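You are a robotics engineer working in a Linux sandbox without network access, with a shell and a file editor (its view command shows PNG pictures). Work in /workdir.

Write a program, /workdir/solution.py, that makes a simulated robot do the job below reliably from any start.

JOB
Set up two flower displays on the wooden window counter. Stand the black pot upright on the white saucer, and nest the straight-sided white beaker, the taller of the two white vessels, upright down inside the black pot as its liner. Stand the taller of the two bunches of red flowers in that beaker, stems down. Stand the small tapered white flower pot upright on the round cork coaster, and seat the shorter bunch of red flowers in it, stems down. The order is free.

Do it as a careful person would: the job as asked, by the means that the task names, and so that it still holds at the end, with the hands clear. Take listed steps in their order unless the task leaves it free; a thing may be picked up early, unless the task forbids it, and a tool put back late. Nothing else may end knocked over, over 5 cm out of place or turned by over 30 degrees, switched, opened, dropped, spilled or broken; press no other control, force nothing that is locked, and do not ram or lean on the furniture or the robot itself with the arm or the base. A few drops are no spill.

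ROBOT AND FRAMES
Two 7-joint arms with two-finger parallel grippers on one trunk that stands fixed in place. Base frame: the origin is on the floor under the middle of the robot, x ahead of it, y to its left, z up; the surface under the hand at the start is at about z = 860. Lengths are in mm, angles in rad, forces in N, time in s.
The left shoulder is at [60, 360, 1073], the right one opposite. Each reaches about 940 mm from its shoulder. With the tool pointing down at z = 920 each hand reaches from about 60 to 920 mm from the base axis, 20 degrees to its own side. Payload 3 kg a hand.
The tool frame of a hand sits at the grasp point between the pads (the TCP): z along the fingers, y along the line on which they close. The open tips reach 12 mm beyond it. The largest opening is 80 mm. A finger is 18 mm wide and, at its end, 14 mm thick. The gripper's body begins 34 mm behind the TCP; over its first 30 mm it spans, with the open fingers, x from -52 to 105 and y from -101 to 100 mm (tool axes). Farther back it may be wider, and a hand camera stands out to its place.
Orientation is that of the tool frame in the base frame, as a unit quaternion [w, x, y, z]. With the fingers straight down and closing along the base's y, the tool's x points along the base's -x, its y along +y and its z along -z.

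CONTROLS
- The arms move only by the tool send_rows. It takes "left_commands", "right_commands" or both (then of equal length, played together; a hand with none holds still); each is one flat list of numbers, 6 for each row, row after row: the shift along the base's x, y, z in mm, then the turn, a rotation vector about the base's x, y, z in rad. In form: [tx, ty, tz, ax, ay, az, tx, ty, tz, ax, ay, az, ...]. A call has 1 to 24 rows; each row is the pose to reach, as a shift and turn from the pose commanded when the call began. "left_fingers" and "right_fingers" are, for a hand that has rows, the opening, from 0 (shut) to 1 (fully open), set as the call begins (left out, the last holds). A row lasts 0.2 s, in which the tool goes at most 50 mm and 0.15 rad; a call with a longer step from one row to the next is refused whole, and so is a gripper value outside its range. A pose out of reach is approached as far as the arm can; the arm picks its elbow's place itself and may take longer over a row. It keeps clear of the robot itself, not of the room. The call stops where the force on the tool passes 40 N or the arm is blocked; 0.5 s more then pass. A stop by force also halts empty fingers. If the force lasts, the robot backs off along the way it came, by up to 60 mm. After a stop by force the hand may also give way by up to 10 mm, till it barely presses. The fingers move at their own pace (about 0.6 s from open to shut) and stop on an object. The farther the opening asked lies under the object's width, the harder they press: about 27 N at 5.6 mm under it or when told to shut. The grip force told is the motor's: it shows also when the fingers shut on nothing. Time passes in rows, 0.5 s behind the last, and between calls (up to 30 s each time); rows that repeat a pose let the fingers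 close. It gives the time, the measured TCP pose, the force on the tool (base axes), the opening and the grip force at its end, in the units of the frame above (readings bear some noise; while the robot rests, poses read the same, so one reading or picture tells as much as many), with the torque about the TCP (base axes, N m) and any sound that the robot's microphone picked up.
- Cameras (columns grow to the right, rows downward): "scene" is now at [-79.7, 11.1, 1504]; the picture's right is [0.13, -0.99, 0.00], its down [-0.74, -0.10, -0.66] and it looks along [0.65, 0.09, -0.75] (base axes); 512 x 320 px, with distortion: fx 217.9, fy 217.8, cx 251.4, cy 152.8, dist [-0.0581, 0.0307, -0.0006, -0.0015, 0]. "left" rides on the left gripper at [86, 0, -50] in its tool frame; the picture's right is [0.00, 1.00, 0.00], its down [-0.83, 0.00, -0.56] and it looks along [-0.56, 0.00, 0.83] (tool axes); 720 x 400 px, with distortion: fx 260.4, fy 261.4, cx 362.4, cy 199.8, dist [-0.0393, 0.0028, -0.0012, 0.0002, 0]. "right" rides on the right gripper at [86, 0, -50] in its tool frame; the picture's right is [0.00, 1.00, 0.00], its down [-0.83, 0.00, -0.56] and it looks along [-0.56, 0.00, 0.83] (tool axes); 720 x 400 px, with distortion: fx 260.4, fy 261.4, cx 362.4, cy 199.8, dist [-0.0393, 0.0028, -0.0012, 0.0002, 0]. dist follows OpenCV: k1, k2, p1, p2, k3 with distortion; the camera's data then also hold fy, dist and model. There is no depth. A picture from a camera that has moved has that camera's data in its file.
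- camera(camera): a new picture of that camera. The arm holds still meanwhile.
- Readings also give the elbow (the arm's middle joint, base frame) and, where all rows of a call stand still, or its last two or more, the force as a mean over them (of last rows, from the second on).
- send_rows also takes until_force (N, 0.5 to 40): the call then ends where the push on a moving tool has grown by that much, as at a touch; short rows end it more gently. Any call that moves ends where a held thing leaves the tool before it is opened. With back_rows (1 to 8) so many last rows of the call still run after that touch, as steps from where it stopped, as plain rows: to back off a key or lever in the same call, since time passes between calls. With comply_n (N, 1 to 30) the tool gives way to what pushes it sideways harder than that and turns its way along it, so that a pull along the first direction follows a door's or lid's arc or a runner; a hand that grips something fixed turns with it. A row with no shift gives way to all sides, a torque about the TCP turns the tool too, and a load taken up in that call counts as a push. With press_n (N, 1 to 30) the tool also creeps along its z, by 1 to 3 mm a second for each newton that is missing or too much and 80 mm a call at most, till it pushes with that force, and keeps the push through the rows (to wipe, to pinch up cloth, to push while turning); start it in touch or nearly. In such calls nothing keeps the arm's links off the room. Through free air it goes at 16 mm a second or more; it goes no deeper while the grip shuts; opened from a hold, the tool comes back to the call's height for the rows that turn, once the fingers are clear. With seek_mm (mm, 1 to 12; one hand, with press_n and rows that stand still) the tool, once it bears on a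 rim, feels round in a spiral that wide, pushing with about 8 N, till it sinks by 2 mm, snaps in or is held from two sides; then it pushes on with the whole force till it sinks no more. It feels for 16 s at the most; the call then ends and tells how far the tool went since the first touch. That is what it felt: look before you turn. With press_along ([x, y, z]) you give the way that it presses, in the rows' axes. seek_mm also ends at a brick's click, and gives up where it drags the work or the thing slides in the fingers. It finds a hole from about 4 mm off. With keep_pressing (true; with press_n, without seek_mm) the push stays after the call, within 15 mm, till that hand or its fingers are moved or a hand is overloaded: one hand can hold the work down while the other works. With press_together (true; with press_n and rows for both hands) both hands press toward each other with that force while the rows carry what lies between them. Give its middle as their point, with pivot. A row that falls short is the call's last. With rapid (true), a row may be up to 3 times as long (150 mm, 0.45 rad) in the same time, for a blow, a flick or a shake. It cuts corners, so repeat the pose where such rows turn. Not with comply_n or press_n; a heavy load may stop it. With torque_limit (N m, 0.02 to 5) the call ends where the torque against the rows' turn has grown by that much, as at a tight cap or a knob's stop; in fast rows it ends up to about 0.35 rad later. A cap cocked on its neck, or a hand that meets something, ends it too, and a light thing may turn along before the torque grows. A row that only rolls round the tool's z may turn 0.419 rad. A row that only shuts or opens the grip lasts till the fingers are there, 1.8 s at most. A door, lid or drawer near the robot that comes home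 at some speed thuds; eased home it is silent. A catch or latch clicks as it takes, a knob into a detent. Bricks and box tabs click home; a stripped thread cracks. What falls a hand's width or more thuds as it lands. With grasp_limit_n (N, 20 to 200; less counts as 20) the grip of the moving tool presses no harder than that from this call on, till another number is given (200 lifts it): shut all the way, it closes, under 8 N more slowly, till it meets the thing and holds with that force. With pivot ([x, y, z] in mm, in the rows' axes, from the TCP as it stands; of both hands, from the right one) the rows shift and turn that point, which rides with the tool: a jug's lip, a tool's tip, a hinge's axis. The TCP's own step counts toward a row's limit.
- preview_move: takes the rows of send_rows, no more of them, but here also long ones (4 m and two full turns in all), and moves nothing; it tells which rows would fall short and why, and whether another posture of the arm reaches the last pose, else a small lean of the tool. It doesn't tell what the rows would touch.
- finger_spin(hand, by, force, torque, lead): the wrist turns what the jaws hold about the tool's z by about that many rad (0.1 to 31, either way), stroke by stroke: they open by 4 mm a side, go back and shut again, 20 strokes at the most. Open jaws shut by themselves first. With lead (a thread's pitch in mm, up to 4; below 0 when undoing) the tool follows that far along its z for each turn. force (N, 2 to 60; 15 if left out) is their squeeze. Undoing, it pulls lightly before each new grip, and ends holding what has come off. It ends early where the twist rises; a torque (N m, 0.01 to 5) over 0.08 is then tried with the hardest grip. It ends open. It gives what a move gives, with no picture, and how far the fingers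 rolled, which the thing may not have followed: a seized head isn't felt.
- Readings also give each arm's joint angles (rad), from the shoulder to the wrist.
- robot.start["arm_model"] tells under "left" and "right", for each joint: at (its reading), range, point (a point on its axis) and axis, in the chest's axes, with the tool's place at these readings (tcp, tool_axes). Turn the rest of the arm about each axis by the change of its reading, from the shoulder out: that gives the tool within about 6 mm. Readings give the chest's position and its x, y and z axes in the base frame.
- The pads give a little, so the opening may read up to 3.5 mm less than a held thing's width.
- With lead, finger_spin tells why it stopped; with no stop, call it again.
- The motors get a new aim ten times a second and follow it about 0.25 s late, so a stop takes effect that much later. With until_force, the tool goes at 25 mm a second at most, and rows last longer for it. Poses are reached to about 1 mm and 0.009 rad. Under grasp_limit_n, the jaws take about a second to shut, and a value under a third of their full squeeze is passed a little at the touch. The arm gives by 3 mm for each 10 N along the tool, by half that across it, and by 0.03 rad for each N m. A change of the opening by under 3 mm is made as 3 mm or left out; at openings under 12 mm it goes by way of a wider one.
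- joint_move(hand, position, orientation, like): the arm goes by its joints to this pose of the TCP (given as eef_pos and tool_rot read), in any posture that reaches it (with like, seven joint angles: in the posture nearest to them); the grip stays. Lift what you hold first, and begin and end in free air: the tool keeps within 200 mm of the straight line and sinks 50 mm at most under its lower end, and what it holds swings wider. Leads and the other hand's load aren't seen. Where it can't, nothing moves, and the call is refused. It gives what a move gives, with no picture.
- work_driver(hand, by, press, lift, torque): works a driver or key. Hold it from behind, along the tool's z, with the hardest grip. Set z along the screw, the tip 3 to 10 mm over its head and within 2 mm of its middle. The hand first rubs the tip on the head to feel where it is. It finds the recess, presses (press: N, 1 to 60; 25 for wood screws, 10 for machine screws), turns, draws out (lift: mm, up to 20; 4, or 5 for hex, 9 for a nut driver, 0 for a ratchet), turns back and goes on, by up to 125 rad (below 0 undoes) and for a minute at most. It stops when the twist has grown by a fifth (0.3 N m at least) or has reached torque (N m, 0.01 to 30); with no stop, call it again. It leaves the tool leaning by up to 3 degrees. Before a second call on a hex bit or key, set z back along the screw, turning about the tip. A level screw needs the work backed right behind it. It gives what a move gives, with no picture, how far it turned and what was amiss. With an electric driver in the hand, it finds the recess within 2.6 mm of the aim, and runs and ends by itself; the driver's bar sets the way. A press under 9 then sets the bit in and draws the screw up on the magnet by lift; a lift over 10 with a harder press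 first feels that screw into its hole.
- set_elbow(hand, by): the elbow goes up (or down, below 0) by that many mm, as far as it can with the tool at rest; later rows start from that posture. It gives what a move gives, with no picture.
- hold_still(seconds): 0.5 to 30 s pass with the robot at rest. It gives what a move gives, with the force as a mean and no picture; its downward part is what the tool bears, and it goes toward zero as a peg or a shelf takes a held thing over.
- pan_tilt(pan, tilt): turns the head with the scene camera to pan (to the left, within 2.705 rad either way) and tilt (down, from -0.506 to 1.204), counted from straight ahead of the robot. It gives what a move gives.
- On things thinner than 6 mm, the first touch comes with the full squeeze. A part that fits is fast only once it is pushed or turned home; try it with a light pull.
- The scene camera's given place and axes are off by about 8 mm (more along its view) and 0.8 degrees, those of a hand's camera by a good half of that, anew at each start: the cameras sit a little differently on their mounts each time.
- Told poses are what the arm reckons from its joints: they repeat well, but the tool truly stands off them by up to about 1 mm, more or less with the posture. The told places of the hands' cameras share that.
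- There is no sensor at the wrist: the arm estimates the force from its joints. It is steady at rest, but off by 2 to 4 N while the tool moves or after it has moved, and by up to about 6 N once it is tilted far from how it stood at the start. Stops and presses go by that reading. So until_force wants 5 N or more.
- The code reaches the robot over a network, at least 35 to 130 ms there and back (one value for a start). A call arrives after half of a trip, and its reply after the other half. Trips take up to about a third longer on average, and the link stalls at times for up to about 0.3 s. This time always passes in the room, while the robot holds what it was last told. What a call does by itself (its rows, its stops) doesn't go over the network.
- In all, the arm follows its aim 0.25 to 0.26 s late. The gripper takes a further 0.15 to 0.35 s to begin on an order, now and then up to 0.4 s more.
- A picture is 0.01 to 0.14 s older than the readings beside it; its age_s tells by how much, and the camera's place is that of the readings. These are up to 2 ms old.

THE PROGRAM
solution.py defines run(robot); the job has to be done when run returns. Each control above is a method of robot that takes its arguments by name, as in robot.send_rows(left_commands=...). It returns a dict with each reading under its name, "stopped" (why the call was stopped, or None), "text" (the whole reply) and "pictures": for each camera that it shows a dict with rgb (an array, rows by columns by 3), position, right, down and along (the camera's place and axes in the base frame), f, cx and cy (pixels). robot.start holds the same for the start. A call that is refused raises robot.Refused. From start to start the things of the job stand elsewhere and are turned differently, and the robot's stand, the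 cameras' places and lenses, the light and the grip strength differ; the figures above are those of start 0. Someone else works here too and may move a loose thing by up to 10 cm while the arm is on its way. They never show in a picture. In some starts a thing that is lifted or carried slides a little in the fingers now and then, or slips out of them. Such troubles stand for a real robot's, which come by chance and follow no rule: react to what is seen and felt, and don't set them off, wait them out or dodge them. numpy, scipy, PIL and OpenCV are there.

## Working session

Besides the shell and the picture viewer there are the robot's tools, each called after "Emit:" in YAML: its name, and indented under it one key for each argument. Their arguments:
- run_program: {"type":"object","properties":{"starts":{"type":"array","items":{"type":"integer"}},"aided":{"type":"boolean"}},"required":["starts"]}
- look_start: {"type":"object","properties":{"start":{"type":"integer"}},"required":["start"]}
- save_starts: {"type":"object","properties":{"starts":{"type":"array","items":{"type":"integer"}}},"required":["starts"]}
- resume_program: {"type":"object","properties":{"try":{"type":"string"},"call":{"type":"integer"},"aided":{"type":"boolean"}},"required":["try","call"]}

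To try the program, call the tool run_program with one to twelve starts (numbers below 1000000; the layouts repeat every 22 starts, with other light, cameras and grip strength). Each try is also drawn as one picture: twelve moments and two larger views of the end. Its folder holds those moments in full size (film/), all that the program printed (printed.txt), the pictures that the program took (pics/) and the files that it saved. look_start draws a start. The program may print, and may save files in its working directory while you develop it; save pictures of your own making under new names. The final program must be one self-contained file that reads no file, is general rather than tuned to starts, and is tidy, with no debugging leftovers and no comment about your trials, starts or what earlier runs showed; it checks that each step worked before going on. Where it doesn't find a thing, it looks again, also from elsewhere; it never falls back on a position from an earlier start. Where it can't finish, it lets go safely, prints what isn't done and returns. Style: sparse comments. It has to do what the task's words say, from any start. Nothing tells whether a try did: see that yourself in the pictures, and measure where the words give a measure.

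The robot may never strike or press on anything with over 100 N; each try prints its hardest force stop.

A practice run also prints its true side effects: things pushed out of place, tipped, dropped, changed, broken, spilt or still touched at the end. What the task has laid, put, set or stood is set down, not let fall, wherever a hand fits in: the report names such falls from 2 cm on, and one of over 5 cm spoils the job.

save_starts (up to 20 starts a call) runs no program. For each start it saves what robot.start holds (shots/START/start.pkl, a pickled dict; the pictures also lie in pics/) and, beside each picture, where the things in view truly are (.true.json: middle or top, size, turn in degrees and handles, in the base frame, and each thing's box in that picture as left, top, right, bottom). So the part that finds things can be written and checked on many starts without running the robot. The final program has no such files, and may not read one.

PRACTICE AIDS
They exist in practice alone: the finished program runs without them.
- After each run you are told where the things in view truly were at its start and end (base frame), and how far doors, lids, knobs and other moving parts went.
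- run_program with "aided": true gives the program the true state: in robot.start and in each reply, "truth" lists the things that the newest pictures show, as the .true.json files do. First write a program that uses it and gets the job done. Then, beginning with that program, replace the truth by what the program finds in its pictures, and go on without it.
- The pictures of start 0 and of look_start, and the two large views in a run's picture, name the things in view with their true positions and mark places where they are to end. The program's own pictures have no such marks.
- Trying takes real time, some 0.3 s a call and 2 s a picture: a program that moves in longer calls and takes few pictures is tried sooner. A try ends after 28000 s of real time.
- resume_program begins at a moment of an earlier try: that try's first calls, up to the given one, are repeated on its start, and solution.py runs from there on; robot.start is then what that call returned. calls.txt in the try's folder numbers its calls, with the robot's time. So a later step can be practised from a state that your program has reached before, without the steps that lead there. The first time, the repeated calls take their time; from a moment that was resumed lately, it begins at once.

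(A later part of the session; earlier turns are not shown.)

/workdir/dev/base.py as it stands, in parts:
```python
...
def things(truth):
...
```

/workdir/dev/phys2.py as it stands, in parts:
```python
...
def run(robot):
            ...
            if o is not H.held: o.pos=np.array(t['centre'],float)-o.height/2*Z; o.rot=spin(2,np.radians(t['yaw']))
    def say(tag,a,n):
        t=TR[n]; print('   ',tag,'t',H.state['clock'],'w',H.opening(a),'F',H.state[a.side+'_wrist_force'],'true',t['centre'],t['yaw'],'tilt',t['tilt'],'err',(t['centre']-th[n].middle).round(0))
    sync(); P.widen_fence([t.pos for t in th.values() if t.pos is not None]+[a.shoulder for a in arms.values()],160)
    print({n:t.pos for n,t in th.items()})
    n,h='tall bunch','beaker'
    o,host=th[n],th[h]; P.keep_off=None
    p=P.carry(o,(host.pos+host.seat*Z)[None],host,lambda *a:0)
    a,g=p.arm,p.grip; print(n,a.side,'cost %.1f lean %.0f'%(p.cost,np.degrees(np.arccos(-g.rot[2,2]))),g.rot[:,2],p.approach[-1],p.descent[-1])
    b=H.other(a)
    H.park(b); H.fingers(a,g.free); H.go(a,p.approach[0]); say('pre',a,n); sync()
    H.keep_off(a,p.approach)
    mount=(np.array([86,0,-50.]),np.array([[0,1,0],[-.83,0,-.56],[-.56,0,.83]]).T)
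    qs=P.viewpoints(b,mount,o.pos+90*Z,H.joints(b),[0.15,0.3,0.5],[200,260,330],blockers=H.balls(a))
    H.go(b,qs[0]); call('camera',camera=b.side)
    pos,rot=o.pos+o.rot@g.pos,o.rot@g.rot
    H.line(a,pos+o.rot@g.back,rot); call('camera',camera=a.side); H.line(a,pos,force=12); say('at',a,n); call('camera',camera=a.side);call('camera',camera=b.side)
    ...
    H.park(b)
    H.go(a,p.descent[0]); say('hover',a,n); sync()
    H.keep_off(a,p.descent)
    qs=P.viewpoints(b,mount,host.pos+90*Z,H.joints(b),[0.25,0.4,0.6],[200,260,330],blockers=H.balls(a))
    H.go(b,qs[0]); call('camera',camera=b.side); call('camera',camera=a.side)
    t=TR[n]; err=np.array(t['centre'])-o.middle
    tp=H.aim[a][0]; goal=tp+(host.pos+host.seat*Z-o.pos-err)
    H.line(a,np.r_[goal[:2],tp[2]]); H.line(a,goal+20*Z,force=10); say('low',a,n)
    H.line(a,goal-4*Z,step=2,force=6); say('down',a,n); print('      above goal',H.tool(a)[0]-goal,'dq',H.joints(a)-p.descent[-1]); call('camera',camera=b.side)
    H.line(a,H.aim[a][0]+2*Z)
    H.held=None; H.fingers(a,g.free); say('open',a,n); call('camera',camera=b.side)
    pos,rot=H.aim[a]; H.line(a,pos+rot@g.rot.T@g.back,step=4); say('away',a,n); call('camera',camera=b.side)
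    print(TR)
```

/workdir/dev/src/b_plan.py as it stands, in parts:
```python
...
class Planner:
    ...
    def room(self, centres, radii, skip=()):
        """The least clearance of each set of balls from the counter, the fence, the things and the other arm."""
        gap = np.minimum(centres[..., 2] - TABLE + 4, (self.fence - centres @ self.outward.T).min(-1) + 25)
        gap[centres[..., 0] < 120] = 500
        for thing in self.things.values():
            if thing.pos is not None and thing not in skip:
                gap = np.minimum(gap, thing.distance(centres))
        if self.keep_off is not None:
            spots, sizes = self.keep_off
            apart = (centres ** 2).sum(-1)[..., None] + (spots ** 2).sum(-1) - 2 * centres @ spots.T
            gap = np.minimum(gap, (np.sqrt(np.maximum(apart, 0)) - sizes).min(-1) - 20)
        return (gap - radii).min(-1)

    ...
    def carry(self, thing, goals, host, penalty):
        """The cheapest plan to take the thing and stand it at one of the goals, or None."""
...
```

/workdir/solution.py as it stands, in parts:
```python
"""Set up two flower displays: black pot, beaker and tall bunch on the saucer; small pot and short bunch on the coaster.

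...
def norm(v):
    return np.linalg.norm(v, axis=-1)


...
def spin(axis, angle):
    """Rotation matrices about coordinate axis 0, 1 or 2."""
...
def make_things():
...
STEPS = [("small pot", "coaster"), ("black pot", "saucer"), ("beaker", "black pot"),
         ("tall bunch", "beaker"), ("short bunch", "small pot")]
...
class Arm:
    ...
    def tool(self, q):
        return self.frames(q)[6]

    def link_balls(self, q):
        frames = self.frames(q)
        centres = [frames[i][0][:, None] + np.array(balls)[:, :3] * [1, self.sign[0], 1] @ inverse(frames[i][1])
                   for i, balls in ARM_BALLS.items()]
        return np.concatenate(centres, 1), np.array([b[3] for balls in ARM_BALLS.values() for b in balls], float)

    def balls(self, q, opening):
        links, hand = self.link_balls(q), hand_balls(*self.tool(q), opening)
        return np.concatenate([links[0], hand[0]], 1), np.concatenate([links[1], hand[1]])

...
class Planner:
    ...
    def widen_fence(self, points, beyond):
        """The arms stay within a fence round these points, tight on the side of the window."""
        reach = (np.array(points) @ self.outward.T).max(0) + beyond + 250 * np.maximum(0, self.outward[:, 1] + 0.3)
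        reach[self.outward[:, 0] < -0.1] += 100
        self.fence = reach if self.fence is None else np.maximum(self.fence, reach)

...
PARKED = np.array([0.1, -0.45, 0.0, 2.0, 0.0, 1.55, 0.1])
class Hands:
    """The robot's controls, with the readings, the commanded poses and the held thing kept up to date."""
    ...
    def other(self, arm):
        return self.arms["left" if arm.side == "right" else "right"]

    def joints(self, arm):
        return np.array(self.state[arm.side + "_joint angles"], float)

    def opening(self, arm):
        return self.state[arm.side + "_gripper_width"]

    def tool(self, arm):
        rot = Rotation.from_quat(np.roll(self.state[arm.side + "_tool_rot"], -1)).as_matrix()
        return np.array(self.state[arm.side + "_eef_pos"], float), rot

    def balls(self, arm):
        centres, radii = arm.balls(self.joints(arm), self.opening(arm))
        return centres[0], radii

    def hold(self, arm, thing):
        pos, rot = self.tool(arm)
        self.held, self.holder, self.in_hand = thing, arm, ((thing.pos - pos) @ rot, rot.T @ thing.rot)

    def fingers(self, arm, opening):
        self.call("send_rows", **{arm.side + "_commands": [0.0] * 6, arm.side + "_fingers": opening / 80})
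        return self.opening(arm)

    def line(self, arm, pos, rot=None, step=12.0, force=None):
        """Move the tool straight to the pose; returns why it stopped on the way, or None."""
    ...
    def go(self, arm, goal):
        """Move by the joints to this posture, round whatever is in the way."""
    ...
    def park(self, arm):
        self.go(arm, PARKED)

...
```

Emit:
resume_program:
  try: "010_start0"
  call: 62
  aided: true

```text
start 0: the program ran to its end; ended at 111 s after 16 calls; force stops 0; side effects: flowers red is still touched; picture: runs/011_start0/film.png
truly, at the start (base frame, mm): flower pot middle [352.0, 159.0, 903.0], turned 95.0 degrees; saucer middle [591.0, 107.0, 870.0], turned 174.0 degrees; beaker middle [486.0, 244.0, 895.0], turned 43.0 degrees; bunch of flowers middle [771.0, -39.0, 945.0], turned -83.0 degrees; shelf cup top [486.0, 244.0, 864.0], turned 43.0 degrees; flower pot middle [565.0, -200.0, 888.0], turned -159.0 degrees; coaster middle [391.0, -186.0, 863.0], turned 170.0 degrees; bunch of flowers middle [781.0, 252.0, 910.0], turned 145.0 degrees; flowers red pot top [565.0, -200.0, 865.0], turned -159.0 degrees
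truly, at the end (base frame, mm): flower pot middle [591.0, 107.0, 909.0], turned 141.0 degrees; saucer middle [591.0, 107.0, 870.0], turned 174.0 degrees; beaker middle [591.0, 107.0, 906.0], turned 31.0 degrees; bunch of flowers middle [771.0, -40.0, 1001.0], turned -82.0 degrees; flower pot middle [391.0, -186.0, 894.0], turned -150.0 degrees; coaster middle [391.0, -186.0, 863.0], turned 170.0 degrees; bunch of flowers middle [781.0, 252.0, 910.0], turned 145.0 degrees; flowers red pot top [391.0, -186.0, 871.0], turned -150.0 degrees
[-2.86 -1.73 -2.86  0.1  -2.86 -0.58 -3.65] [2.86 1.73 2.86 3.04 2.86 3.12 2.08]
start 93.7 [ 1.03  1.06 -0.34  1.15 -1.26  1.28 -0.99] elbow [245.9, 106.0, 1161.0] low 894.0 None
in 94.9 [ 1.    1.06 -0.34  1.14 -1.27  1.26 -1.  ] elbow [252.0, 110.0, 1158.1] low 892.0 None
in 96.1 [ 0.98  1.07 -0.35  1.12 -1.27  1.24 -1.  ] elbow [258.1, 113.0, 1155.0] low 892.0 None
in 97.2 [ 0.96  1.08 -0.36  1.11 -1.28  1.22 -1.01] elbow [264.1, 117.0, 1152.9] low 892.0 None
in 98.4 [ 0.94  1.09 -0.36  1.09 -1.28  1.2  -1.02] elbow [270.0, 120.9, 1148.8] low 891.0 None
shut 100.3 [ 0.94  1.09 -0.36  1.09 -1.28  1.2  -1.02] elbow [270.0, 120.9, 1148.8] low 891.0 None
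up 101.1 [ 0.94  1.07 -0.36  1.1  -1.28  1.2  -1.03] elbow [268.0, 122.2, 1156.0] low 901.0 None
up 101.9 [ 0.95  1.05 -0.36  1.11 -1.28  1.2  -1.04] elbow [266.8, 122.9, 1162.1] low 911.0 None
up 103.6 [ 1.23  1.21 -0.91  1.16 -0.77  0.98 -1.17] elbow [226.9, 85.9, 1136.1] low 907.0 None
up 105.1 [ 1.37  1.44 -1.28  1.2  -0.27  0.85 -1.38] elbow [201.0, 66.0, 1092.1] low 896.0 None
up 106.3 [ 1.4   1.53 -1.41  1.21 -0.05  0.84 -1.49] elbow [194.9, 62.2, 1072.0] low 896.0 None
up 107.1 [ 1.4   1.53 -1.41  1.21 -0.05  0.84 -1.49] elbow [193.9, 62.2, 1072.0] low 897.0 None
up 107.9 [ 1.4   1.53 -1.41  1.21 -0.05  0.84 -1.49] elbow [193.9, 62.2, 1072.0] low 897.0 None
up 108.7 [ 1.4   1.53 -1.41  1.21 -0.05  0.84 -1.49] elbow [193.9, 62.2, 1072.0] low 897.0 None
still 109.5 [ 1.4   1.53 -1.41  1.21 -0.05  0.84 -1.49] elbow [193.9, 62.2, 1072.0] low 897.0 None
still 110.2 [ 1.4   1.53 -1.41  1.21 -0.05  0.84 -1.49] elbow [193.9, 62.2, 1072.0] low 897.0 None
still 111.0 [ 1.4   1.53 -1.41  1.21 -0.05  0.84 -1.49] elbow [193.9, 62.2, 1072.0] low 897.0 None
```

```bash
cd /workdir; cat > dev/phys3.py <<'E'

import sys; sys.path.insert(0,'/workdir/dev')
def run(robot):
    import pickle
    np.set_printoptions(precision=2,suppress=True,linewidth=170)
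    st=pickle.load(open('/workdir/shots/0/start.pkl','rb'))
    arms={h:Arm(st,h) for h in('left','right')}; th=make_things(); P=Planner(arms,th); H=Hands(robot,arms,P)
    P.widen_fence([(1000,-400,0),(1000,400,0),(0,400,0),(0,-400,0)],160)
    a=arms['left']; b=arms['right']
    def gap(q):
        c,r=a.balls(q,35); d,s=H.balls(b); g=norm(c[0][:,None]-d)-r[:,None]-s; i,j=np.unravel_index(g.argmin(),g.shape); return g.min().round(0),i,d[j].round(0)
    for q in ([0.94,1.09,-0.36,1.09,-1.28,1.2,-1.02],[0.95,1.05,-0.36,1.11,-1.28,1.2,-1.04],[1.23,1.21,-0.91,1.16,-0.77,0.98,-1.17],[1.37,1.44,-1.28,1.2,-0.27,0.85,-1.38],[1.4,1.53,-1.41,1.21,-0.05,0.84,-1.49]): print(gap(np.array(q)))
    def show(t):
        q=H.joints(a); c,r=a.link_balls(q); print(t,H.state['clock'],q,'elbow',H.state['left_elbow'],'low',(c[0,2:,2]-r[2:]).min().round(0),H.state.get('stopped'))
    H.park(b)
    show('start')
    pos,rot=H.aim[a]
    H.line(a,pos+60*rot[:,2]*[1,1,0],force=12); show('in')
    H.fingers(a,0); show('shut')
    pos,rot=H.aim[a]
    for i in range(5):
        H.line(a,pos+22*(i+1)*Z); show('up')
E
cat dev/src/{a_geometry,b_plan,d_motion}.py dev/phys3.py > solution.py
```

```text
(no output)
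```

Emit:
resume_program:
  try: "010_start0"
  call: 62
  aided: true

```text
start 0: the program ran to its end; ended at 107 s after 9 calls; force stops 0; side effects: flowers red is still touched; picture: runs/012_start0/film.png
truly, at the start (base frame, mm): flower pot middle [352.0, 159.0, 903.0], turned 95.0 degrees; saucer middle [591.0, 107.0, 870.0], turned 174.0 degrees; beaker middle [486.0, 244.0, 895.0], turned 43.0 degrees; bunch of flowers middle [771.0, -39.0, 945.0], turned -83.0 degrees; shelf cup top [486.0, 244.0, 864.0], turned 43.0 degrees; flower pot middle [565.0, -200.0, 888.0], turned -159.0 degrees; coaster middle [391.0, -186.0, 863.0], turned 170.0 degrees; bunch of flowers middle [781.0, 252.0, 910.0], turned 145.0 degrees; flowers red pot top [565.0, -200.0, 865.0], turned -159.0 degrees
truly, at the end (base frame, mm): flower pot middle [591.0, 107.0, 909.0], turned 141.0 degrees; saucer middle [591.0, 107.0, 870.0], turned 174.0 degrees; beaker middle [591.0, 107.0, 906.0], turned 31.0 degrees; bunch of flowers middle [771.0, -40.0, 1055.0], turned -83.0 degrees; flower pot middle [391.0, -186.0, 894.0], turned -150.0 degrees; coaster middle [391.0, -186.0, 863.0], turned 170.0 degrees; bunch of flowers middle [781.0, 252.0, 910.0], turned 145.0 degrees; flowers red pot top [391.0, -186.0, 871.0], turned -150.0 degrees
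(np.float64(25.0), np.int64(13), array([ 606., -139., 1087.]))
(np.float64(11.0), np.int64(13), array([ 606., -139., 1087.]))
(np.float64(13.0), np.int64(14), array([ 606., -139., 1087.]))
(np.float64(15.0), np.int64(14), array([ 606., -139., 1087.]))
(np.float64(8.0), np.int64(14), array([ 606., -139., 1087.]))
start 96.6 [ 1.03  1.06 -0.34  1.15 -1.26  1.28 -0.99] elbow [245.9, 106.0, 1161.0] low 894.0 None
in 99.8 [ 0.94  1.1  -0.36  1.09 -1.28  1.2  -1.02] elbow [269.8, 121.1, 1149.1] low 891.0 None
shut 101.7 [ 0.94  1.1  -0.36  1.09 -1.28  1.2  -1.02] elbow [269.8, 121.1, 1149.1] low 891.0 None
up 102.6 [ 0.95  1.05 -0.36  1.11 -1.28  1.2  -1.04] elbow [266.1, 123.1, 1162.0] low 910.0 None
up 103.6 [ 0.95  1.02 -0.37  1.13 -1.28  1.2  -1.06] elbow [263.2, 124.8, 1173.9] low 929.0 None
up 104.6 [ 0.95  0.98 -0.37  1.14 -1.28  1.2  -1.09] elbow [261.0, 128.0, 1185.1] low 949.0 None
up 105.6 [ 0.96  0.95 -0.37  1.14 -1.28  1.21 -1.11] elbow [258.0, 131.0, 1195.1] low 968.0 None
up 106.6 [ 0.96  0.92 -0.37  1.15 -1.28  1.21 -1.15] elbow [255.9, 134.0, 1204.0] low 988.0 None
```

```bash
cd /workdir; sed -i 's/ - sizes).min(-1) - 20)/ - sizes).min(-1) - 35)/' dev/src/b_plan.py
cat > dev/phys.py <<'E'

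import sys; sys.path.insert(0,'/workdir/dev')
import base
NM={'pot':'black pot','small':'small pot','tall':'tall bunch','short':'short bunch'}
def run(robot):
    np.set_printoptions(precision=2,suppress=True,linewidth=170)
    arms={h:Arm(robot.start,h) for h in('left','right')}; th=make_things(); P=Planner(arms,th); H=Hands(robot,arms,P)
    oc=H.call; TR={}; cur=[None]
    def call(c,**a):
        r=oc(c,**a)
        if r.get('stopped') and 'as much as was asked' not in r['stopped']: print('      STOP',c,r['stopped'])
        for n,t in base.things(r.get('truth') or []).items():
            n=NM.get(n,n)
            if n in TR and th[n] is not H.held and norm(np.subtract(t['centre'],TR[n]['centre']))>6:
                print('   !!MOVED',n,TR[n]['centre'],t['centre'],t['tilt'],'during',c,'t',r['clock'],'cur',cur[0],'hand dist',[int(norm(H.tool(x)[0]-TR[n]['centre'])) for x in arms.values()])
            TR[n]=t
        if H.held:
            t=TR[H.held.name]; e=np.array(t['centre'])-H.held.middle
            if norm(e-last[0])>2.5: print('   !!INHAND',H.held.name,c,'t',r['clock'],'err tool',(e@H.tool(H.holder)[1]).round(0),'base',e.round(0),'tilt',t['tilt'],'w',H.opening(H.holder),t['centre']); 
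            last[0]=e
        return r
    H.call=call; last=[np.zeros(3)]
    for n,t in base.things(robot.start['truth']).items(): TR[NM.get(n,n)]=t
    def sync():
        for n,t in TR.items():
            o=th[n]
            if o is not H.held: o.pos=np.array(t['centre'],float)-o.height/2*Z; o.rot=spin(2,np.radians(t['yaw']))
    def say(tag,a,n):
        t=TR[n]; print('   ',tag,'t',H.state['clock'],'w',H.opening(a),'true',t['centre'],t['yaw'],'tilt',t['tilt'],'err',(t['centre']-th[n].middle).round(0))
    sync(); P.widen_fence([t.pos for t in th.values() if t.pos is not None]+[a.shoulder for a in arms.values()]+[a.tool(PARKED)[0][0] for a in arms.values()],160)
    for a in arms.values(): H.park(a)
    call('camera',camera='scene')
    for n,h in STEPS:
      for attempt in range(3):
        cur[0]=n
        sync(); o,host=th[n],th[h]; P.keep_off=None
        if TR[n]['tilt']>10: print(n,'LYING'); break
        p=P.carry(o,(host.pos+host.seat*Z)[None],host,lambda *a:0)
        if p is None: print(n,'NO PLAN'); break
        a,g=p.arm,p.grip; print(n,a.side,'cost %.1f lean %.0f'%(p.cost,np.degrees(np.arccos(-g.rot[2,2]))))
        try:
            before=o.pos.copy()
            H.park(H.other(a)); H.fingers(a,g.free); H.go(a,p.approach[0]); sync()
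            if norm(o.pos-before)>8: continue
            pos,rot=o.pos+o.rot@g.pos,o.rot@g.rot
            H.line(a,pos+o.rot@g.back,rot); H.line(a,pos,force=12); say('at',a,n)
            H.fingers(a,30 if g.inside else 0); say('shut',a,n); sync(); H.hold(a,o); last[0]=np.zeros(3)
            H.line(a,a.tool(p.lift[-1])[0][0]); say('up',a,n)
            if not g.width[0]<H.opening(a)<g.width[1]: H.held=None; H.fingers(a,g.free); continue
            H.go(a,p.descent[0]); say('hover',a,n); sync()
            if not g.width[0]<H.opening(a)<g.width[1]: H.held=None; H.fingers(a,g.free); continue
            t=TR[n]; err=np.array(t['centre'])-o.middle
            tp=H.aim[a][0]; goal=tp+(host.pos+host.seat*Z-o.pos-err)
            H.line(a,np.r_[goal[:2],tp[2]]); H.line(a,goal+(14+g.short)*Z,force=10)
            s=H.line(a,goal-4*Z,step=2,force=6); say('down',a,n); print('      above goal',H.tool(a)[0]-goal,'dq',np.abs(H.joints(a)-p.descent[-1]).max().round(2),bool(s))
            if g.short: H.line(a,H.aim[a][0]+2*Z)
            H.held=None; H.fingers(a,g.free); say('open',a,n)
            pos,rot=H.aim[a]; H.line(a,pos+rot@g.rot.T@g.back,step=6); say('away',a,n); break
        except Failed as e:
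            print('FAILED',e); say('fail',a,n); H.held=None; return
    for a in arms.values(): H.park(a)
E
cat dev/src/{a_geometry,b_plan,d_motion}.py dev/phys.py > solution.py
```

```text
(no output)
```

Emit:
run_program:
  starts: [1,2,3,4,5,6]
  aided: true

```text
start 1: the program ran to its end; ended at 163 s after 91 calls; force stops 0; side effects: none; picture: runs/013_start1/film.png
truly, at the start (base frame, mm): flower pot middle [373.0, -160.0, 903.0], turned 78.0 degrees; saucer middle [626.0, -188.0, 870.0], turned 174.0 degrees; beaker middle [500.0, 95.0, 895.0], turned 21.0 degrees; bunch of flowers middle [935.0, -366.0, 945.0], turned 50.0 degrees; shelf cup top [500.0, 95.0, 864.0], turned 21.0 degrees; flower pot middle [485.0, -398.0, 888.0], turned -12.0 degrees; coaster middle [320.0, -17.0, 863.0], turned -41.0 degrees; bunch of flowers middle [916.0, -134.0, 910.0], turned -62.0 degrees; flowers red pot top [485.0, -398.0, 865.0], turned -12.0 degrees
truly, at the end (base frame, mm): flower pot middle [627.0, -189.0, 909.0], turned 63.0 degrees; saucer middle [626.0, -188.0, 870.0], turned 174.0 degrees; beaker middle [627.0, -189.0, 906.0], turned -13.0 degrees; flowers yellow pot top [627.0, -189.0, 871.0], turned 63.0 degrees; bunch of flowers middle [626.0, -193.0, 960.0], turned 134.0 degrees; shelf cup top [627.0, -189.0, 875.0], turned -13.0 degrees; flower pot middle [320.0, -16.0, 894.0], turned 30.0 degrees; coaster middle [320.0, -17.0, 863.0], turned -41.0 degrees; bunch of flowers middle [320.0, -16.0, 920.0], turned 135.0 degrees
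. -1.]
    down t 50.1 w 5.1 true [627.0, -189.0, 909.0] 63.0 tilt 0 err [ 0.  0. -0.]
      above goal [ 0.3  -0.47 -0.35] dq 0.06 True
    open t 51.2 w 28.1 true [627.0, -189.0, 909.0] 63.0 tilt 0 err [ 0.  0. -0.]
    away t 54.0 w 28.1 true [627.0, -189.0, 909.0] 63.0 tilt 0 err [ 0.  0. -0.]
beaker right cost 0.1 lean 0
    at t 64.1 w 6.1 true [500.0, 95.0, 895.0] 21.0 tilt 0 err [0. 0. 0.]
    shut t 69.7 w 20.3 true [500.0, 95.0, 895.0] 22.0 tilt 0 err [0. 0. 0.]
    up t 71.2 w 20.4 true [500.0, 95.0, 943.0] 22.0 tilt 0 err [-0.  0. -0.]
    hover t 73.8 w 20.5 true [627.0, -189.0, 1008.0] -14.0 tilt 0 err [-0. -0.  0.]
    down t 81.3 w 20.6 true [627.0, -189.0, 906.0] -14.0 tilt 0 err [-0. -0. -0.]
      above goal [ 0.18  0.09 -0.04] dq 0.0 True
    open t 82.6 w 7.1 true [627.0, -189.0, 906.0] -13.0 tilt 0 err [-0. -0. -0.]
    away t 85.4 w 7.1 true [627.0, -189.0, 906.0] -13.0 tilt 0 err [-0. -0. -0.]
tall bunch right cost 2.1 lean 83
    at t 102.2 w 78.1 true [935.0, -366.0, 945.0] 50.0 tilt 0 err [0. 0. 0.]
    shut t 103.8 w 35.6 true [934.0, -365.0, 945.0] 50.0 tilt 0 err [-1.  1.  0.]
    up t 105.3 w 35.6 true [934.0, -366.0, 995.0] 50.0 tilt 0 err [ 0. -0.  1.]
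    hover t 109.5 w 35.6 true [627.0, -189.0, 1059.0] 135.0 tilt 1 err [ 1.  1. -0.]
    down t 116.8 w 35.6 true [627.0, -190.0, 968.0] 135.0 tilt 0 err [1. 0. 0.]
      above goal [0.19 0.23 8.31] dq 0.01 True
   !!MOVED tall bunch [627.0, -190.0, 970.0] [625.0, -185.0, 962.0] 6 during send_rows t 119.2 cur tall bunch hand dist [613, 4]
    open t 119.2 w 78.3 true [625.0, -185.0, 962.0] 133.0 tilt 6 err [-1.  6. -8.]
   !!MOVED tall bunch [625.0, -185.0, 962.0] [626.0, -193.0, 960.0] 0 during send_rows t 121.9 cur tall bunch hand dist [613, 67]
    away t 121.9 w 78.3 true [626.0, -193.0, 960.0] 134.0 tilt 0 err [ -0.  -2. -10.]
short bunch right cost 6.8 lean 53
    at t 132.5 w 78.3 true [916.0, -134.0, 910.0] -62.0 tilt 0 err [0. 0. 0.]
    shut t 134.2 w 68.0 true [916.0, -135.0, 910.0] -62.0 tilt 0 err [ 0. -1.  0.]
    up t 135.7 w 68.0 true [915.0, -136.0, 960.0] -62.0 tilt 0 err [-0. -1. -0.]
    hover t 146.1 w 68.0 true [320.0, -14.0, 992.0] 135.0 tilt 0 err [ 0.  1. -1.]
    down t 152.3 w 68.0 true [320.0, -16.0, 920.0] 135.0 tilt 0 err [-0.  1. -1.]
      above goal [ 0.5   0.21 -0.37] dq 0.01 True
    open t 153.4 w 80.0 true [320.0, -16.0, 920.0] 135.0 tilt 0 err [-0.  1. -1.]
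    away t 156.4 w 80.0 true [320.0, -16.0, 920.0] 135.0 tilt 0 err [-0.  1. -1.]

start 2: the program crashed; ended at 110 s after 61 calls; force stops 0; side effects: none; picture: runs/013_start2/film.png
truly, at the start (base frame, mm): flower pot middle [400.0, -119.0, 903.0], turned 0.0 degrees; saucer middle [798.0, -228.0, 870.0], turned 62.0 degrees; beaker middle [583.0, -173.0, 895.0], turned 136.0 degrees; flowers yellow pot top [400.0, -119.0, 865.0], turned 0.0 degrees; bunch of flowers middle [995.0, -345.0, 945.0], turned -150.0 degrees; shelf cup top [583.0, -173.0, 864.0], turned 136.0 degrees; flower pot middle [794.0, -378.0, 888.0], turned 107.0 degrees; coaster middle [486.0, -307.0, 863.0], turned 2.0 degrees; bunch of flowers middle [810.0, 18.0, 910.0], turned 1.0 degrees; flowers red pot top [794.0, -378.0, 865.0], turned 107.0 degrees
truly, at the end (base frame, mm): flower pot middle [798.0, -228.0, 909.0], turned -53.0 degrees; saucer middle [798.0, -228.0, 870.0], turned 62.0 degrees; beaker middle [798.0, -228.0, 906.0], turned 122.0 degrees; flowers yellow pot top [798.0, -228.0, 871.0], turned -53.0 degrees; bunch of flowers middle [995.0, -345.0, 945.0], turned -150.0 degrees; shelf cup top [798.0, -228.0, 875.0], turned 122.0 degrees; flower pot middle [486.0, -307.0, 894.0], turned 120.0 degrees; coaster middle [486.0, -307.0, 863.0], turned 2.0 degrees; bunch of flowers middle [487.0, -307.0, 920.0], turned -45.0 degrees; flowers red pot top [486.0, -307.0, 871.0], turned 120.0 degrees
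 0 err [-0.  1. -0.]
beaker right cost 0.2 lean 0
    at t 58.1 w 5.0 true [583.0, -173.0, 895.0] 136.0 tilt 0 err [0. 0. 0.]
    shut t 63.6 w 20.9 true [583.0, -173.0, 895.0] 138.0 tilt 0 err [0. 0. 0.]
    up t 65.2 w 20.9 true [583.0, -173.0, 944.0] 138.0 tilt 0 err [ 0. -0.  0.]
    hover t 69.2 w 20.9 true [798.0, -228.0, 1007.0] 122.0 tilt 0 err [-1. -0. -1.]
    down t 76.9 w 20.9 true [798.0, -228.0, 906.0] 122.0 tilt 0 err [-1. -1. -0.]
      above goal [ 0.04  0.3  -1.11] dq 0.04 True
    open t 78.5 w 6.8 true [798.0, -228.0, 906.0] 122.0 tilt 0 err [-1. -1. -0.]
    away t 81.2 w 6.8 true [798.0, -228.0, 906.0] 122.0 tilt 0 err [-1. -1. -0.]
tall bunch NO PLAN
short bunch left cost 0.4 lean 14
    at t 94.8 w 79.9 true [810.0, 18.0, 910.0] 1.0 tilt 0 err [0. 0. 0.]
    shut t 96.4 w 66.2 true [810.0, 18.0, 910.0] 1.0 tilt 0 err [0. 0. 0.]
    up t 98.0 w 66.2 true [810.0, 18.0, 961.0] 1.0 tilt 0 err [ 0. -0.  1.]
    hover t 99.4 w 66.2 true [485.0, -306.0, 993.0] -45.0 tilt 0 err [ 0. -0.  0.]
    down t 106.0 w 66.2 true [487.0, -306.0, 920.0] -45.0 tilt 0 err [-0.  0. -0.]
      above goal [ 0.32 -0.72  0.43] dq 0.03 True
    open t 107.1 w 79.9 true [487.0, -307.0, 920.0] -45.0 tilt 0 err [-0. -1. -0.]
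    away t 110.1 w 79.9 true [487.0, -307.0, 920.0] -45.0 tilt 0 err [-0. -1. -0.]
Traceback (most recent call last):
  File "solution.py", line 637, in run
    for a in arms.values(): H.park(a)
                            ~~~~~~^^^
  File "solution.py", line 576, in park
    self.go(arm, PARKED)
    ~~~~~~~^^^^^^^^^^^^^
  File "solution.py", line 569, in go
    stopped = self.call("joint_move", hand=arm.side, position=pos.tolist(), orientation=quat.tolist(),
              ~~~~~~~~~^^^^^^^^^^^^^^^^^^^^^^^^^^^^^^^^^^^^^^^^^^^^^^^^^^^^^^^^^^^^^^^^^^^^^^^^^^^^^^^
  File "solution.py", line 586, in call
    r=oc(c,**a)
  File "solution.py", line 497, in call
    reply = getattr(self.robot, control)(**args)
Refused: it found no way there; nothing moved

start 3: the program ran to its end; ended at 116 s after 64 calls; force stops 0; side effects: none; picture: runs/013_start3/film.png
truly, at the start (base frame, mm): flower pot middle [428.0, 6.0, 903.0], turned 107.0 degrees; saucer middle [705.0, -153.0, 870.0], turned -11.0 degrees; beaker middle [669.0, -2.0, 895.0], turned 0.0 degrees; flowers yellow pot top [428.0, 6.0, 865.0], turned 107.0 degrees; bunch of flowers middle [874.0, -189.0, 945.0], turned 67.0 degrees; shelf cup top [669.0, -2.0, 864.0], turned 0.0 degrees; flower pot middle [700.0, -351.0, 888.0], turned -90.0 degrees; coaster middle [342.0, -184.0, 863.0], turned 84.0 degrees; bunch of flowers middle [928.0, 53.0, 910.0], turned 167.0 degrees; flowers red pot top [700.0, -351.0, 865.0], turned -90.0 degrees
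truly, at the end (base frame, mm): flower pot middle [704.0, -153.0, 909.0], turned 72.0 degrees; saucer middle [705.0, -153.0, 870.0], turned -11.0 degrees; beaker middle [704.0, -153.0, 906.0], turned -23.0 degrees; flowers yellow pot top [704.0, -153.0, 871.0], turned 72.0 degrees; bunch of flowers middle [874.0, -189.0, 945.0], turned 67.0 degrees; shelf cup top [704.0, -153.0, 875.0], turned -23.0 degrees; flower pot middle [342.0, -184.0, 894.0], turned -75.0 degrees; coaster middle [342.0, -184.0, 863.0], turned 84.0 degrees; bunch of flowers middle [343.0, -183.0, 920.0], turned 105.0 degrees; flowers red pot top [342.0, -184.0, 871.0], turned -75.0 degrees
700.0, -351.0, 888.0] -90.0 tilt 0 err [0. 0. 0.]
    shut t 13.6 w 51.1 true [700.0, -351.0, 888.0] -90.0 tilt 0 err [0. 0. 0.]
    up t 15.2 w 51.1 true [700.0, -351.0, 938.0] -90.0 tilt 0 err [ 1. -0. -0.]
    hover t 18.4 w 51.1 true [342.0, -184.0, 933.0] -75.0 tilt 0 err [ 1.  0. -0.]
    down t 23.4 w 51.1 true [342.0, -184.0, 894.0] -75.0 tilt 0 err [ 0. -0.  0.]
      above goal [-0.01  0.39 -0.3 ] dq 0.01 True
    open t 24.6 w 80.0 true [342.0, -183.0, 894.0] -75.0 tilt 0 err [0. 1. 0.]
    away t 27.7 w 80.0 true [342.0, -183.0, 894.0] -75.0 tilt 0 err [0. 1. 0.]
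black pot right cost 0.1 lean 8
    at t 35.1 w 28.1 true [428.0, 6.0, 903.0] 107.0 tilt 0 err [0. 0. 0.]
    shut t 36.3 w 2.7 true [430.0, 6.0, 903.0] 104.0 tilt 1 err [2. 0. 0.]
    up t 37.7 w 2.7 true [429.0, 5.0, 950.0] 104.0 tilt 1 err [1. 0. 0.]
    hover t 40.4 w 2.7 true [707.0, -154.0, 948.0] 72.0 tilt 1 err [ 1. -0. -0.]
    down t 45.5 w 2.7 true [705.0, -153.0, 909.0] 72.0 tilt 1 err [ 1. -0. -1.]
      above goal [0.14 0.04 0.39] dq 0.03 True
    open t 46.6 w 27.7 true [704.0, -153.0, 909.0] 72.0 tilt 0 err [ 0. -0. -1.]
    away t 49.4 w 27.7 true [704.0, -153.0, 909.0] 72.0 tilt 0 err [ 0. -0. -1.]
beaker right cost 0.1 lean 0
    at t 56.4 w 5.3 true [669.0, -2.0, 895.0] 0.0 tilt 0 err [0. 0. 0.]
    shut t 62.0 w 22.4 true [669.0, -2.0, 895.0] -3.0 tilt 0 err [0. 0. 0.]
    up t 63.5 w 22.4 true [669.0, -2.0, 943.0] -3.0 tilt 0 err [0. 1. 0.]
    hover t 66.8 w 22.4 true [704.0, -153.0, 1007.0] -18.0 tilt 0 err [-0. -0. -0.]
    down t 74.4 w 22.4 true [704.0, -153.0, 906.0] -18.0 tilt 0 err [-0. -0. -0.]
      above goal [ 0.47  0.21 -0.23] dq 0.0 True
    open t 75.8 w 4.9 true [704.0, -153.0, 906.0] -23.0 tilt 0 err [-0. -0. -0.]
    away t 78.6 w 4.9 true [704.0, -153.0, 906.0] -23.0 tilt 0 err [-0. -0. -0.]
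tall bunch NO PLAN
short bunch left cost 2.7 lean 46
    at t 91.1 w 80.0 true [928.0, 53.0, 910.0] 167.0 tilt 0 err [0. 0. 0.]
    shut t 93.0 w 65.4 true [928.0, 54.0, 910.0] 168.0 tilt 0 err [0. 1. 0.]
    up t 94.6 w 65.4 true [928.0, 54.0, 960.0] 168.0 tilt 0 err [ 0. -0. -0.]
    hover t 100.3 w 65.4 true [342.0, -183.0, 992.0] 105.0 tilt 0 err [-1.  0. -1.]
    down t 106.8 w 65.4 true [343.0, -183.0, 920.0] 105.0 tilt 0 err [-1. -0. -1.]
      above goal [ 0.3   0.05 -0.13] dq 0.01 True
    open t 107.9 w 80.0 true [343.0, -183.0, 920.0] 105.0 tilt 0 err [-1. -0. -1.]
    away t 110.9 w 80.0 true [343.0, -183.0, 920.0] 105.0 tilt 0 err [-1. -0. -1.]

start 4: the program ran to its end; ended at 115 s after 62 calls; force stops 0; side effects: none; picture: runs/013_start4/film.png
truly, at the start (base frame, mm): flower pot middle [386.0, 84.0, 903.0], turned -131.0 degrees; saucer middle [672.0, -251.0, 870.0], turned -138.0 degrees; beaker middle [524.0, 25.0, 895.0], turned -129.0 degrees; flowers yellow pot top [386.0, 84.0, 865.0], turned -131.0 degrees; bunch of flowers middle [886.0, -318.0, 945.0], turned 174.0 degrees; shelf cup top [524.0, 25.0, 864.0], turned -129.0 degrees; flower pot middle [483.0, -334.0, 888.0], turned -51.0 degrees; coaster middle [319.0, -142.0, 863.0], turned 49.0 degrees; bunch of flowers middle [891.0, -131.0, 910.0], turned 163.0 degrees; flowers red pot top [483.0, -334.0, 865.0], turned -51.0 degrees
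truly, at the end (base frame, mm): flower pot middle [672.0, -250.0, 909.0], turned -180.0 degrees; saucer middle [672.0, -251.0, 870.0], turned -139.0 degrees; beaker middle [671.0, -250.0, 906.0], turned -156.0 degrees; flowers yellow pot top [672.0, -250.0, 871.0], turned -180.0 degrees; bunch of flowers middle [886.0, -318.0, 945.0], turned 174.0 degrees; shelf cup top [671.0, -250.0, 875.0], turned -156.0 degrees; flower pot middle [319.0, -141.0, 894.0], turned -1.0 degrees; coaster middle [319.0, -142.0, 863.0], turned 49.0 degrees; bunch of flowers middle [319.0, -141.0, 920.0], turned 91.0 degrees; flowers red pot top [319.0, -141.0, 871.0], turned -1.0 degrees
.0 tilt 0 err [ 0. -0. -1.]
    hover t 15.0 w 49.9 true [319.0, -142.0, 933.0] 0.0 tilt 0 err [ 0. -0. -1.]
    down t 20.2 w 49.9 true [319.0, -141.0, 894.0] 0.0 tilt 0 err [ 0.  0. -0.]
      above goal [ 0.18  0.36 -0.15] dq 0.02 True
    open t 21.4 w 80.0 true [319.0, -141.0, 894.0] 0.0 tilt 0 err [ 0.  0. -0.]
    away t 24.6 w 80.0 true [319.0, -141.0, 894.0] 0.0 tilt 0 err [ 0.  0. -0.]
black pot right cost 0.2 lean 8
    at t 31.7 w 27.7 true [386.0, 84.0, 903.0] -131.0 tilt 0 err [0. 0. 0.]
    shut t 32.9 w 5.5 true [386.0, 84.0, 903.0] -131.0 tilt 0 err [0. 0. 0.]
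    up t 34.5 w 5.5 true [385.0, 84.0, 951.0] -131.0 tilt 0 err [-0.  0. -0.]
    hover t 38.3 w 5.5 true [672.0, -251.0, 948.0] -180.0 tilt 0 err [ 0. -1. -1.]
    down t 43.3 w 5.5 true [672.0, -250.0, 909.0] -180.0 tilt 0 err [ 1.  0. -1.]
      above goal [-0.04  0.35  0.49] dq 0.02 True
    open t 44.5 w 27.7 true [672.0, -250.0, 909.0] -180.0 tilt 0 err [ 1.  0. -1.]
    away t 47.3 w 27.7 true [672.0, -250.0, 909.0] -180.0 tilt 0 err [ 1.  0. -1.]
beaker right cost 0.1 lean 0
   !!MOVED beaker [524.0, 25.0, 895.0] [496.0, 88.0, 895.0] 0 during joint_move t 50.8 cur beaker hand dist [487, 94]
beaker right cost 0.1 lean 0
    at t 57.4 w 5.1 true [496.0, 88.0, 895.0] -130.0 tilt 0 err [0. 0. 0.]
    shut t 63.0 w 22.6 true [496.0, 89.0, 895.0] -128.0 tilt 0 err [0. 1. 0.]
    up t 64.6 w 22.6 true [496.0, 89.0, 944.0] -128.0 tilt 0 err [0. 1. 0.]
    hover t 68.7 w 22.6 true [672.0, -249.0, 1007.0] -163.0 tilt 0 err [ 0.  0. -0.]
    down t 76.1 w 22.2 true [672.0, -250.0, 906.0] -163.0 tilt 0 err [-0.  0. -0.]
      above goal [ 0.37 -0.11 -0.93] dq 0.03 False
    open t 77.5 w 6.2 true [671.0, -250.0, 906.0] -156.0 tilt 0 err [-1.  0. -0.]
    away t 80.3 w 6.2 true [671.0, -250.0, 906.0] -156.0 tilt 0 err [-1.  0. -0.]
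tall bunch NO PLAN
short bunch right cost 1.8 lean 29
    at t 93.0 w 80.0 true [891.0, -131.0, 910.0] 163.0 tilt 0 err [0. 0. 0.]
    shut t 94.7 w 65.9 true [891.0, -131.0, 910.0] 164.0 tilt 0 err [0. 0. 0.]
    up t 96.3 w 65.9 true [891.0, -131.0, 960.0] 164.0 tilt 0 err [-0.  1. -0.]
    hover t 102.1 w 65.5 true [319.0, -142.0, 992.0] 91.0 tilt 0 err [-0.  0. -0.]
    down t 108.4 w 65.5 true [319.0, -141.0, 920.0] 91.0 tilt 0 err [-0.  0. -1.]
      above goal [ 0.13 -0.28  0.02] dq 0.03 True
    open t 109.5 w 79.6 true [319.0, -141.0, 920.0] 91.0 tilt 0 err [-0.  0. -1.]
    away t 112.5 w 79.6 true [319.0, -141.0, 920.0] 91.0 tilt 0 err [-0.  0. -1.]

start 5: the program ran to its end; ended at 159 s after 86 calls; force stops 0; side effects: none; picture: runs/013_start5/film.png
truly, at the start (base frame, mm): flower pot middle [349.0, 220.0, 903.0], turned -106.0 degrees; saucer middle [576.0, 123.0, 870.0], turned -111.0 degrees; beaker middle [681.0, 267.0, 895.0], turned -98.0 degrees; bunch of flowers middle [916.0, -210.0, 945.0], turned -8.0 degrees; shelf cup top [681.0, 267.0, 864.0], turned -98.0 degrees; flower pot middle [521.0, -47.0, 888.0], turned -172.0 degrees; coaster middle [351.0, -175.0, 863.0], turned 2.0 degrees; bunch of flowers middle [764.0, -42.0, 910.0], turned 0.0 degrees; flowers red pot top [521.0, -47.0, 865.0], turned -172.0 degrees
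truly, at the end (base frame, mm): flower pot middle [575.0, 123.0, 909.0], turned -135.0 degrees; saucer middle [576.0, 123.0, 870.0], turned -111.0 degrees; beaker middle [575.0, 122.0, 906.0], turned -120.0 degrees; flowers yellow pot top [575.0, 123.0, 871.0], turned -135.0 degrees; bunch of flowers middle [573.0, 132.0, 962.0], turned 45.0 degrees; shelf cup top [575.0, 122.0, 875.0], turned -120.0 degrees; flower pot middle [351.0, -175.0, 894.0], turned 165.0 degrees; coaster middle [351.0, -175.0, 863.0], turned 2.0 degrees; bunch of flowers middle [350.0, -174.0, 920.0], turned -45.0 degrees; flowers red pot top [351.0, -175.0, 871.0], turned 165.0 degrees
 -135.0 tilt 0 err [ 0.  0. -1.]
    down t 49.1 w 5.6 true [575.0, 123.0, 909.0] -135.0 tilt 0 err [-0. -0. -0.]
      above goal [0.22 0.39 0.08] dq 0.02 True
    open t 50.3 w 27.6 true [575.0, 123.0, 909.0] -135.0 tilt 0 err [-0. -0. -0.]
    away t 53.0 w 27.6 true [575.0, 123.0, 909.0] -135.0 tilt 0 err [-0. -0. -0.]
beaker left cost 0.0 lean 0
    at t 64.5 w 5.0 true [681.0, 267.0, 895.0] -98.0 tilt 0 err [0. 0. 0.]
    shut t 70.1 w 12.8 true [681.0, 267.0, 895.0] -98.0 tilt 0 err [0. 0. 0.]
    up t 71.6 w 13.0 true [681.0, 267.0, 945.0] -98.0 tilt 0 err [ 1. -1. -0.]
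    hover t 74.5 w 13.1 true [575.0, 123.0, 1008.0] -120.0 tilt 0 err [-0. -0. -0.]
   !!INHAND beaker send_rows t 79.3 err tool [-0. -1.  3.] base [-0. -1. -3.] tilt 1 w 20.9 [575.0, 122.0, 918.0]
    down t 81.6 w 20.5 true [575.0, 122.0, 907.0] -119.0 tilt 1 err [-0. -1. -2.]
      above goal [ 0.04 -0.57  2.16] dq 0.01 True
    open t 83.2 w 7.0 true [575.0, 123.0, 906.0] -120.0 tilt 0 err [-0.  0. -3.]
    away t 86.0 w 7.0 true [575.0, 123.0, 906.0] -120.0 tilt 0 err [-0.  0. -3.]
tall bunch right cost 1.8 lean 83
    at t 101.2 w 78.2 true [916.0, -210.0, 945.0] -8.0 tilt 0 err [0. 0. 0.]
    shut t 102.8 w 34.8 true [916.0, -211.0, 945.0] -8.0 tilt 0 err [ 0. -1.  0.]
    up t 104.3 w 34.8 true [916.0, -211.0, 995.0] -8.0 tilt 0 err [ 0. -0.  0.]
    hover t 109.3 w 34.8 true [576.0, 123.0, 1059.0] 45.0 tilt 0 err [-0.  0.  0.]
    down t 116.6 w 34.8 true [574.0, 123.0, 968.0] 45.0 tilt 0 err [-0.  0.  0.]
      above goal [0.06 0.18 8.2 ] dq 0.03 True
   !!MOVED tall bunch [574.0, 123.0, 970.0] [573.0, 132.0, 962.0] 10 during send_rows t 119.2 cur tall bunch hand dist [379, 4]
    open t 119.2 w 77.5 true [573.0, 132.0, 962.0] 45.0 tilt 10 err [-1.  9. -8.]
    away t 121.9 w 77.5 true [573.0, 132.0, 962.0] 45.0 tilt 10 err [-1.  9. -8.]
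short bunch left cost 0.6 lean 14
    at t 137.3 w 80.0 true [764.0, -42.0, 910.0] 0.0 tilt 0 err [0. 0. 0.]
    shut t 139.0 w 65.9 true [764.0, -42.0, 910.0] 0.0 tilt 0 err [0. 0. 0.]
    up t 140.5 w 65.9 true [764.0, -42.0, 959.0] 0.0 tilt 0 err [ 0.  0. -1.]
    hover t 144.7 w 65.9 true [354.0, -174.0, 993.0] -45.0 tilt 0 err [ 1.  0. -0.]
    down t 151.9 w 65.9 true [350.0, -175.0, 920.0] -45.0 tilt 0 err [ 0. -0. -1.]
      above goal [-0.28 -0.73  0.44] dq 0.02 True
    open t 153.0 w 79.9 true [350.0, -174.0, 920.0] -45.0 tilt 0 err [ 0.  1. -1.]
    away t 155.9 w 79.9 true [350.0, -174.0, 920.0] -45.0 tilt 0 err [ 0.  1. -1.]

start 6: the program ran to its end; ended at 152 s after 84 calls; force stops 0; side effects: none; picture: runs/013_start6/film.png
truly, at the start (base frame, mm): flower pot middle [592.0, -7.0, 903.0], turned 115.0 degrees; saucer middle [764.0, -158.0, 870.0], turned 77.0 degrees; beaker middle [609.0, 193.0, 895.0], turned -69.0 degrees; flowers yellow pot top [592.0, -7.0, 865.0], turned 115.0 degrees; bunch of flowers middle [936.0, -244.0, 945.0], turned -121.0 degrees; shelf cup top [609.0, 193.0, 864.0], turned -69.0 degrees; flower pot middle [700.0, -388.0, 888.0], turned -90.0 degrees; coaster middle [415.0, -199.0, 863.0], turned 62.0 degrees; bunch of flowers middle [913.0, 166.0, 910.0], turned 145.0 degrees; flowers red pot top [700.0, -388.0, 865.0], turned -90.0 degrees
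truly, at the end (base frame, mm): flower pot middle [764.0, -157.0, 909.0], turned 90.0 degrees; saucer middle [764.0, -158.0, 870.0], turned 77.0 degrees; beaker middle [765.0, -157.0, 906.0], turned -113.0 degrees; flowers yellow pot top [764.0, -157.0, 871.0], turned 90.0 degrees; bunch of flowers middle [770.0, -155.0, 962.0], turned -90.0 degrees; shelf cup top [765.0, -157.0, 875.0], turned -113.0 degrees; flower pot middle [415.0, -199.0, 894.0], turned -60.0 degrees; coaster middle [415.0, -199.0, 863.0], turned 62.0 degrees; bunch of flowers middle [415.0, -199.0, 920.0], turned 106.0 degrees; flowers red pot top [415.0, -199.0, 871.0], turned -60.0 degrees
1.0, -7.0, 952.0] 115.0 tilt 0 err [-0.  0. -0.]
    hover t 40.8 w 5.5 true [763.0, -159.0, 948.0] 90.0 tilt 0 err [ 0.  0. -1.]
    down t 46.0 w 5.5 true [764.0, -157.0, 909.0] 90.0 tilt 0 err [-0.  0. -0.]
      above goal [ 0.31 -0.38 -0.27] dq 0.01 True
    open t 47.1 w 27.6 true [764.0, -157.0, 909.0] 90.0 tilt 0 err [-0.  0. -0.]
    away t 49.9 w 27.6 true [764.0, -157.0, 909.0] 90.0 tilt 0 err [-0.  0. -0.]
beaker right cost 0.2 lean 0
    at t 56.8 w 5.2 true [609.0, 193.0, 895.0] -69.0 tilt 0 err [0. 0. 0.]
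    shut t 62.4 w 22.9 true [609.0, 193.0, 895.0] -71.0 tilt 0 err [0. 0. 0.]
    up t 63.9 w 22.9 true [609.0, 192.0, 944.0] -71.0 tilt 0 err [-0. -1.  0.]
    hover t 66.4 w 22.9 true [764.0, -157.0, 1008.0] -107.0 tilt 0 err [ 0.  0. -0.]
    down t 73.8 w 23.6 true [764.0, -157.0, 906.0] -107.0 tilt 0 err [-1.  0.  0.]
      above goal [ 0.58  0.12 -0.31] dq 0.0 False
    open t 75.3 w 6.8 true [765.0, -157.0, 906.0] -113.0 tilt 0 err [0. 0. 0.]
    away t 78.1 w 6.8 true [765.0, -157.0, 906.0] -113.0 tilt 0 err [0. 0. 0.]
tall bunch right cost 4.1 lean 83
    at t 90.4 w 78.1 true [936.0, -245.0, 945.0] -121.0 tilt 0 err [ 0. -1.  0.]
    shut t 91.8 w 35.2 true [936.0, -244.0, 945.0] -121.0 tilt 0 err [0. 0. 0.]
    up t 93.4 w 35.2 true [935.0, -244.0, 996.0] -121.0 tilt 0 err [-1.  0.  0.]
    hover t 96.2 w 35.2 true [765.0, -157.0, 1059.0] -90.0 tilt 0 err [-0.  0. -0.]
    down t 103.6 w 35.2 true [765.0, -157.0, 968.0] -90.0 tilt 1 err [-1. -0.  1.]
      above goal [ 0.07 -0.06  7.8 ] dq 0.03 True
   !!MOVED tall bunch [765.0, -157.0, 970.0] [770.0, -155.0, 962.0] 8 during send_rows t 106.2 cur tall bunch hand dist [637, 5]
    open t 106.2 w 77.5 true [770.0, -155.0, 962.0] -90.0 tilt 8 err [ 5.  2. -7.]
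    away t 109.0 w 77.5 true [770.0, -155.0, 962.0] -90.0 tilt 8 err [ 5.  2. -7.]
short bunch left cost 1.1 lean 29
    at t 127.7 w 80.0 true [913.0, 166.0, 910.0] 145.0 tilt 0 err [0. 0. 0.]
    shut t 129.4 w 65.7 true [913.0, 166.0, 910.0] 146.0 tilt 0 err [0. 0. 0.]
    up t 130.9 w 65.7 true [913.0, 166.0, 959.0] 146.0 tilt 0 err [ 0.  0. -1.]
    hover t 137.7 w 65.5 true [415.0, -199.0, 992.0] 106.0 tilt 0 err [ 1.  0. -1.]
    down t 144.1 w 65.5 true [415.0, -199.0, 920.0] 106.0 tilt 0 err [ 1.  1. -1.]
      above goal [-0.15 -0.61 -0.3 ] dq 0.04 True
    open t 145.1 w 79.6 true [415.0, -199.0, 920.0] 106.0 tilt 0 err [ 1.  1. -1.]
    away t 148.0 w 79.6 true [415.0, -199.0, 920.0] 106.0 tilt 0 err [ 1.  1. -1.]
```

```bash
cd /workdir; sed -i 's/^PARKED = .*/PARKED = np.array([0.0, -0.85, 0.0, 2.05, 0.0, 1.9, 0.0])/' dev/src/d_motion.py
python - <<'E'
s=open('dev/phys.py').read()
s=s.replace("def run(robot):\n","def run(robot):\n    sys.stdout=open('log.txt','w',buffering=1)\n")
s=s.replace("except Failed as e:","except (Failed,robot.Refused) as e:")
open('dev/phys.py','w').write(s)
E
cat dev/src/{a_geometry,b_plan,d_motion}.py dev/phys.py > solution.py
python - <<'E'
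import cv2,numpy as np
ims=[cv2.imread(f'/workdir/shots/{s}/pics/000_scene.png') for s in (8,15,7,13,19,17)]
cv2.imwrite('/workdir/dev/m.png',np.vstack([np.hstack(ims[:3]),np.hstack(ims[3:])]))
E
```

```text
(no output)
```

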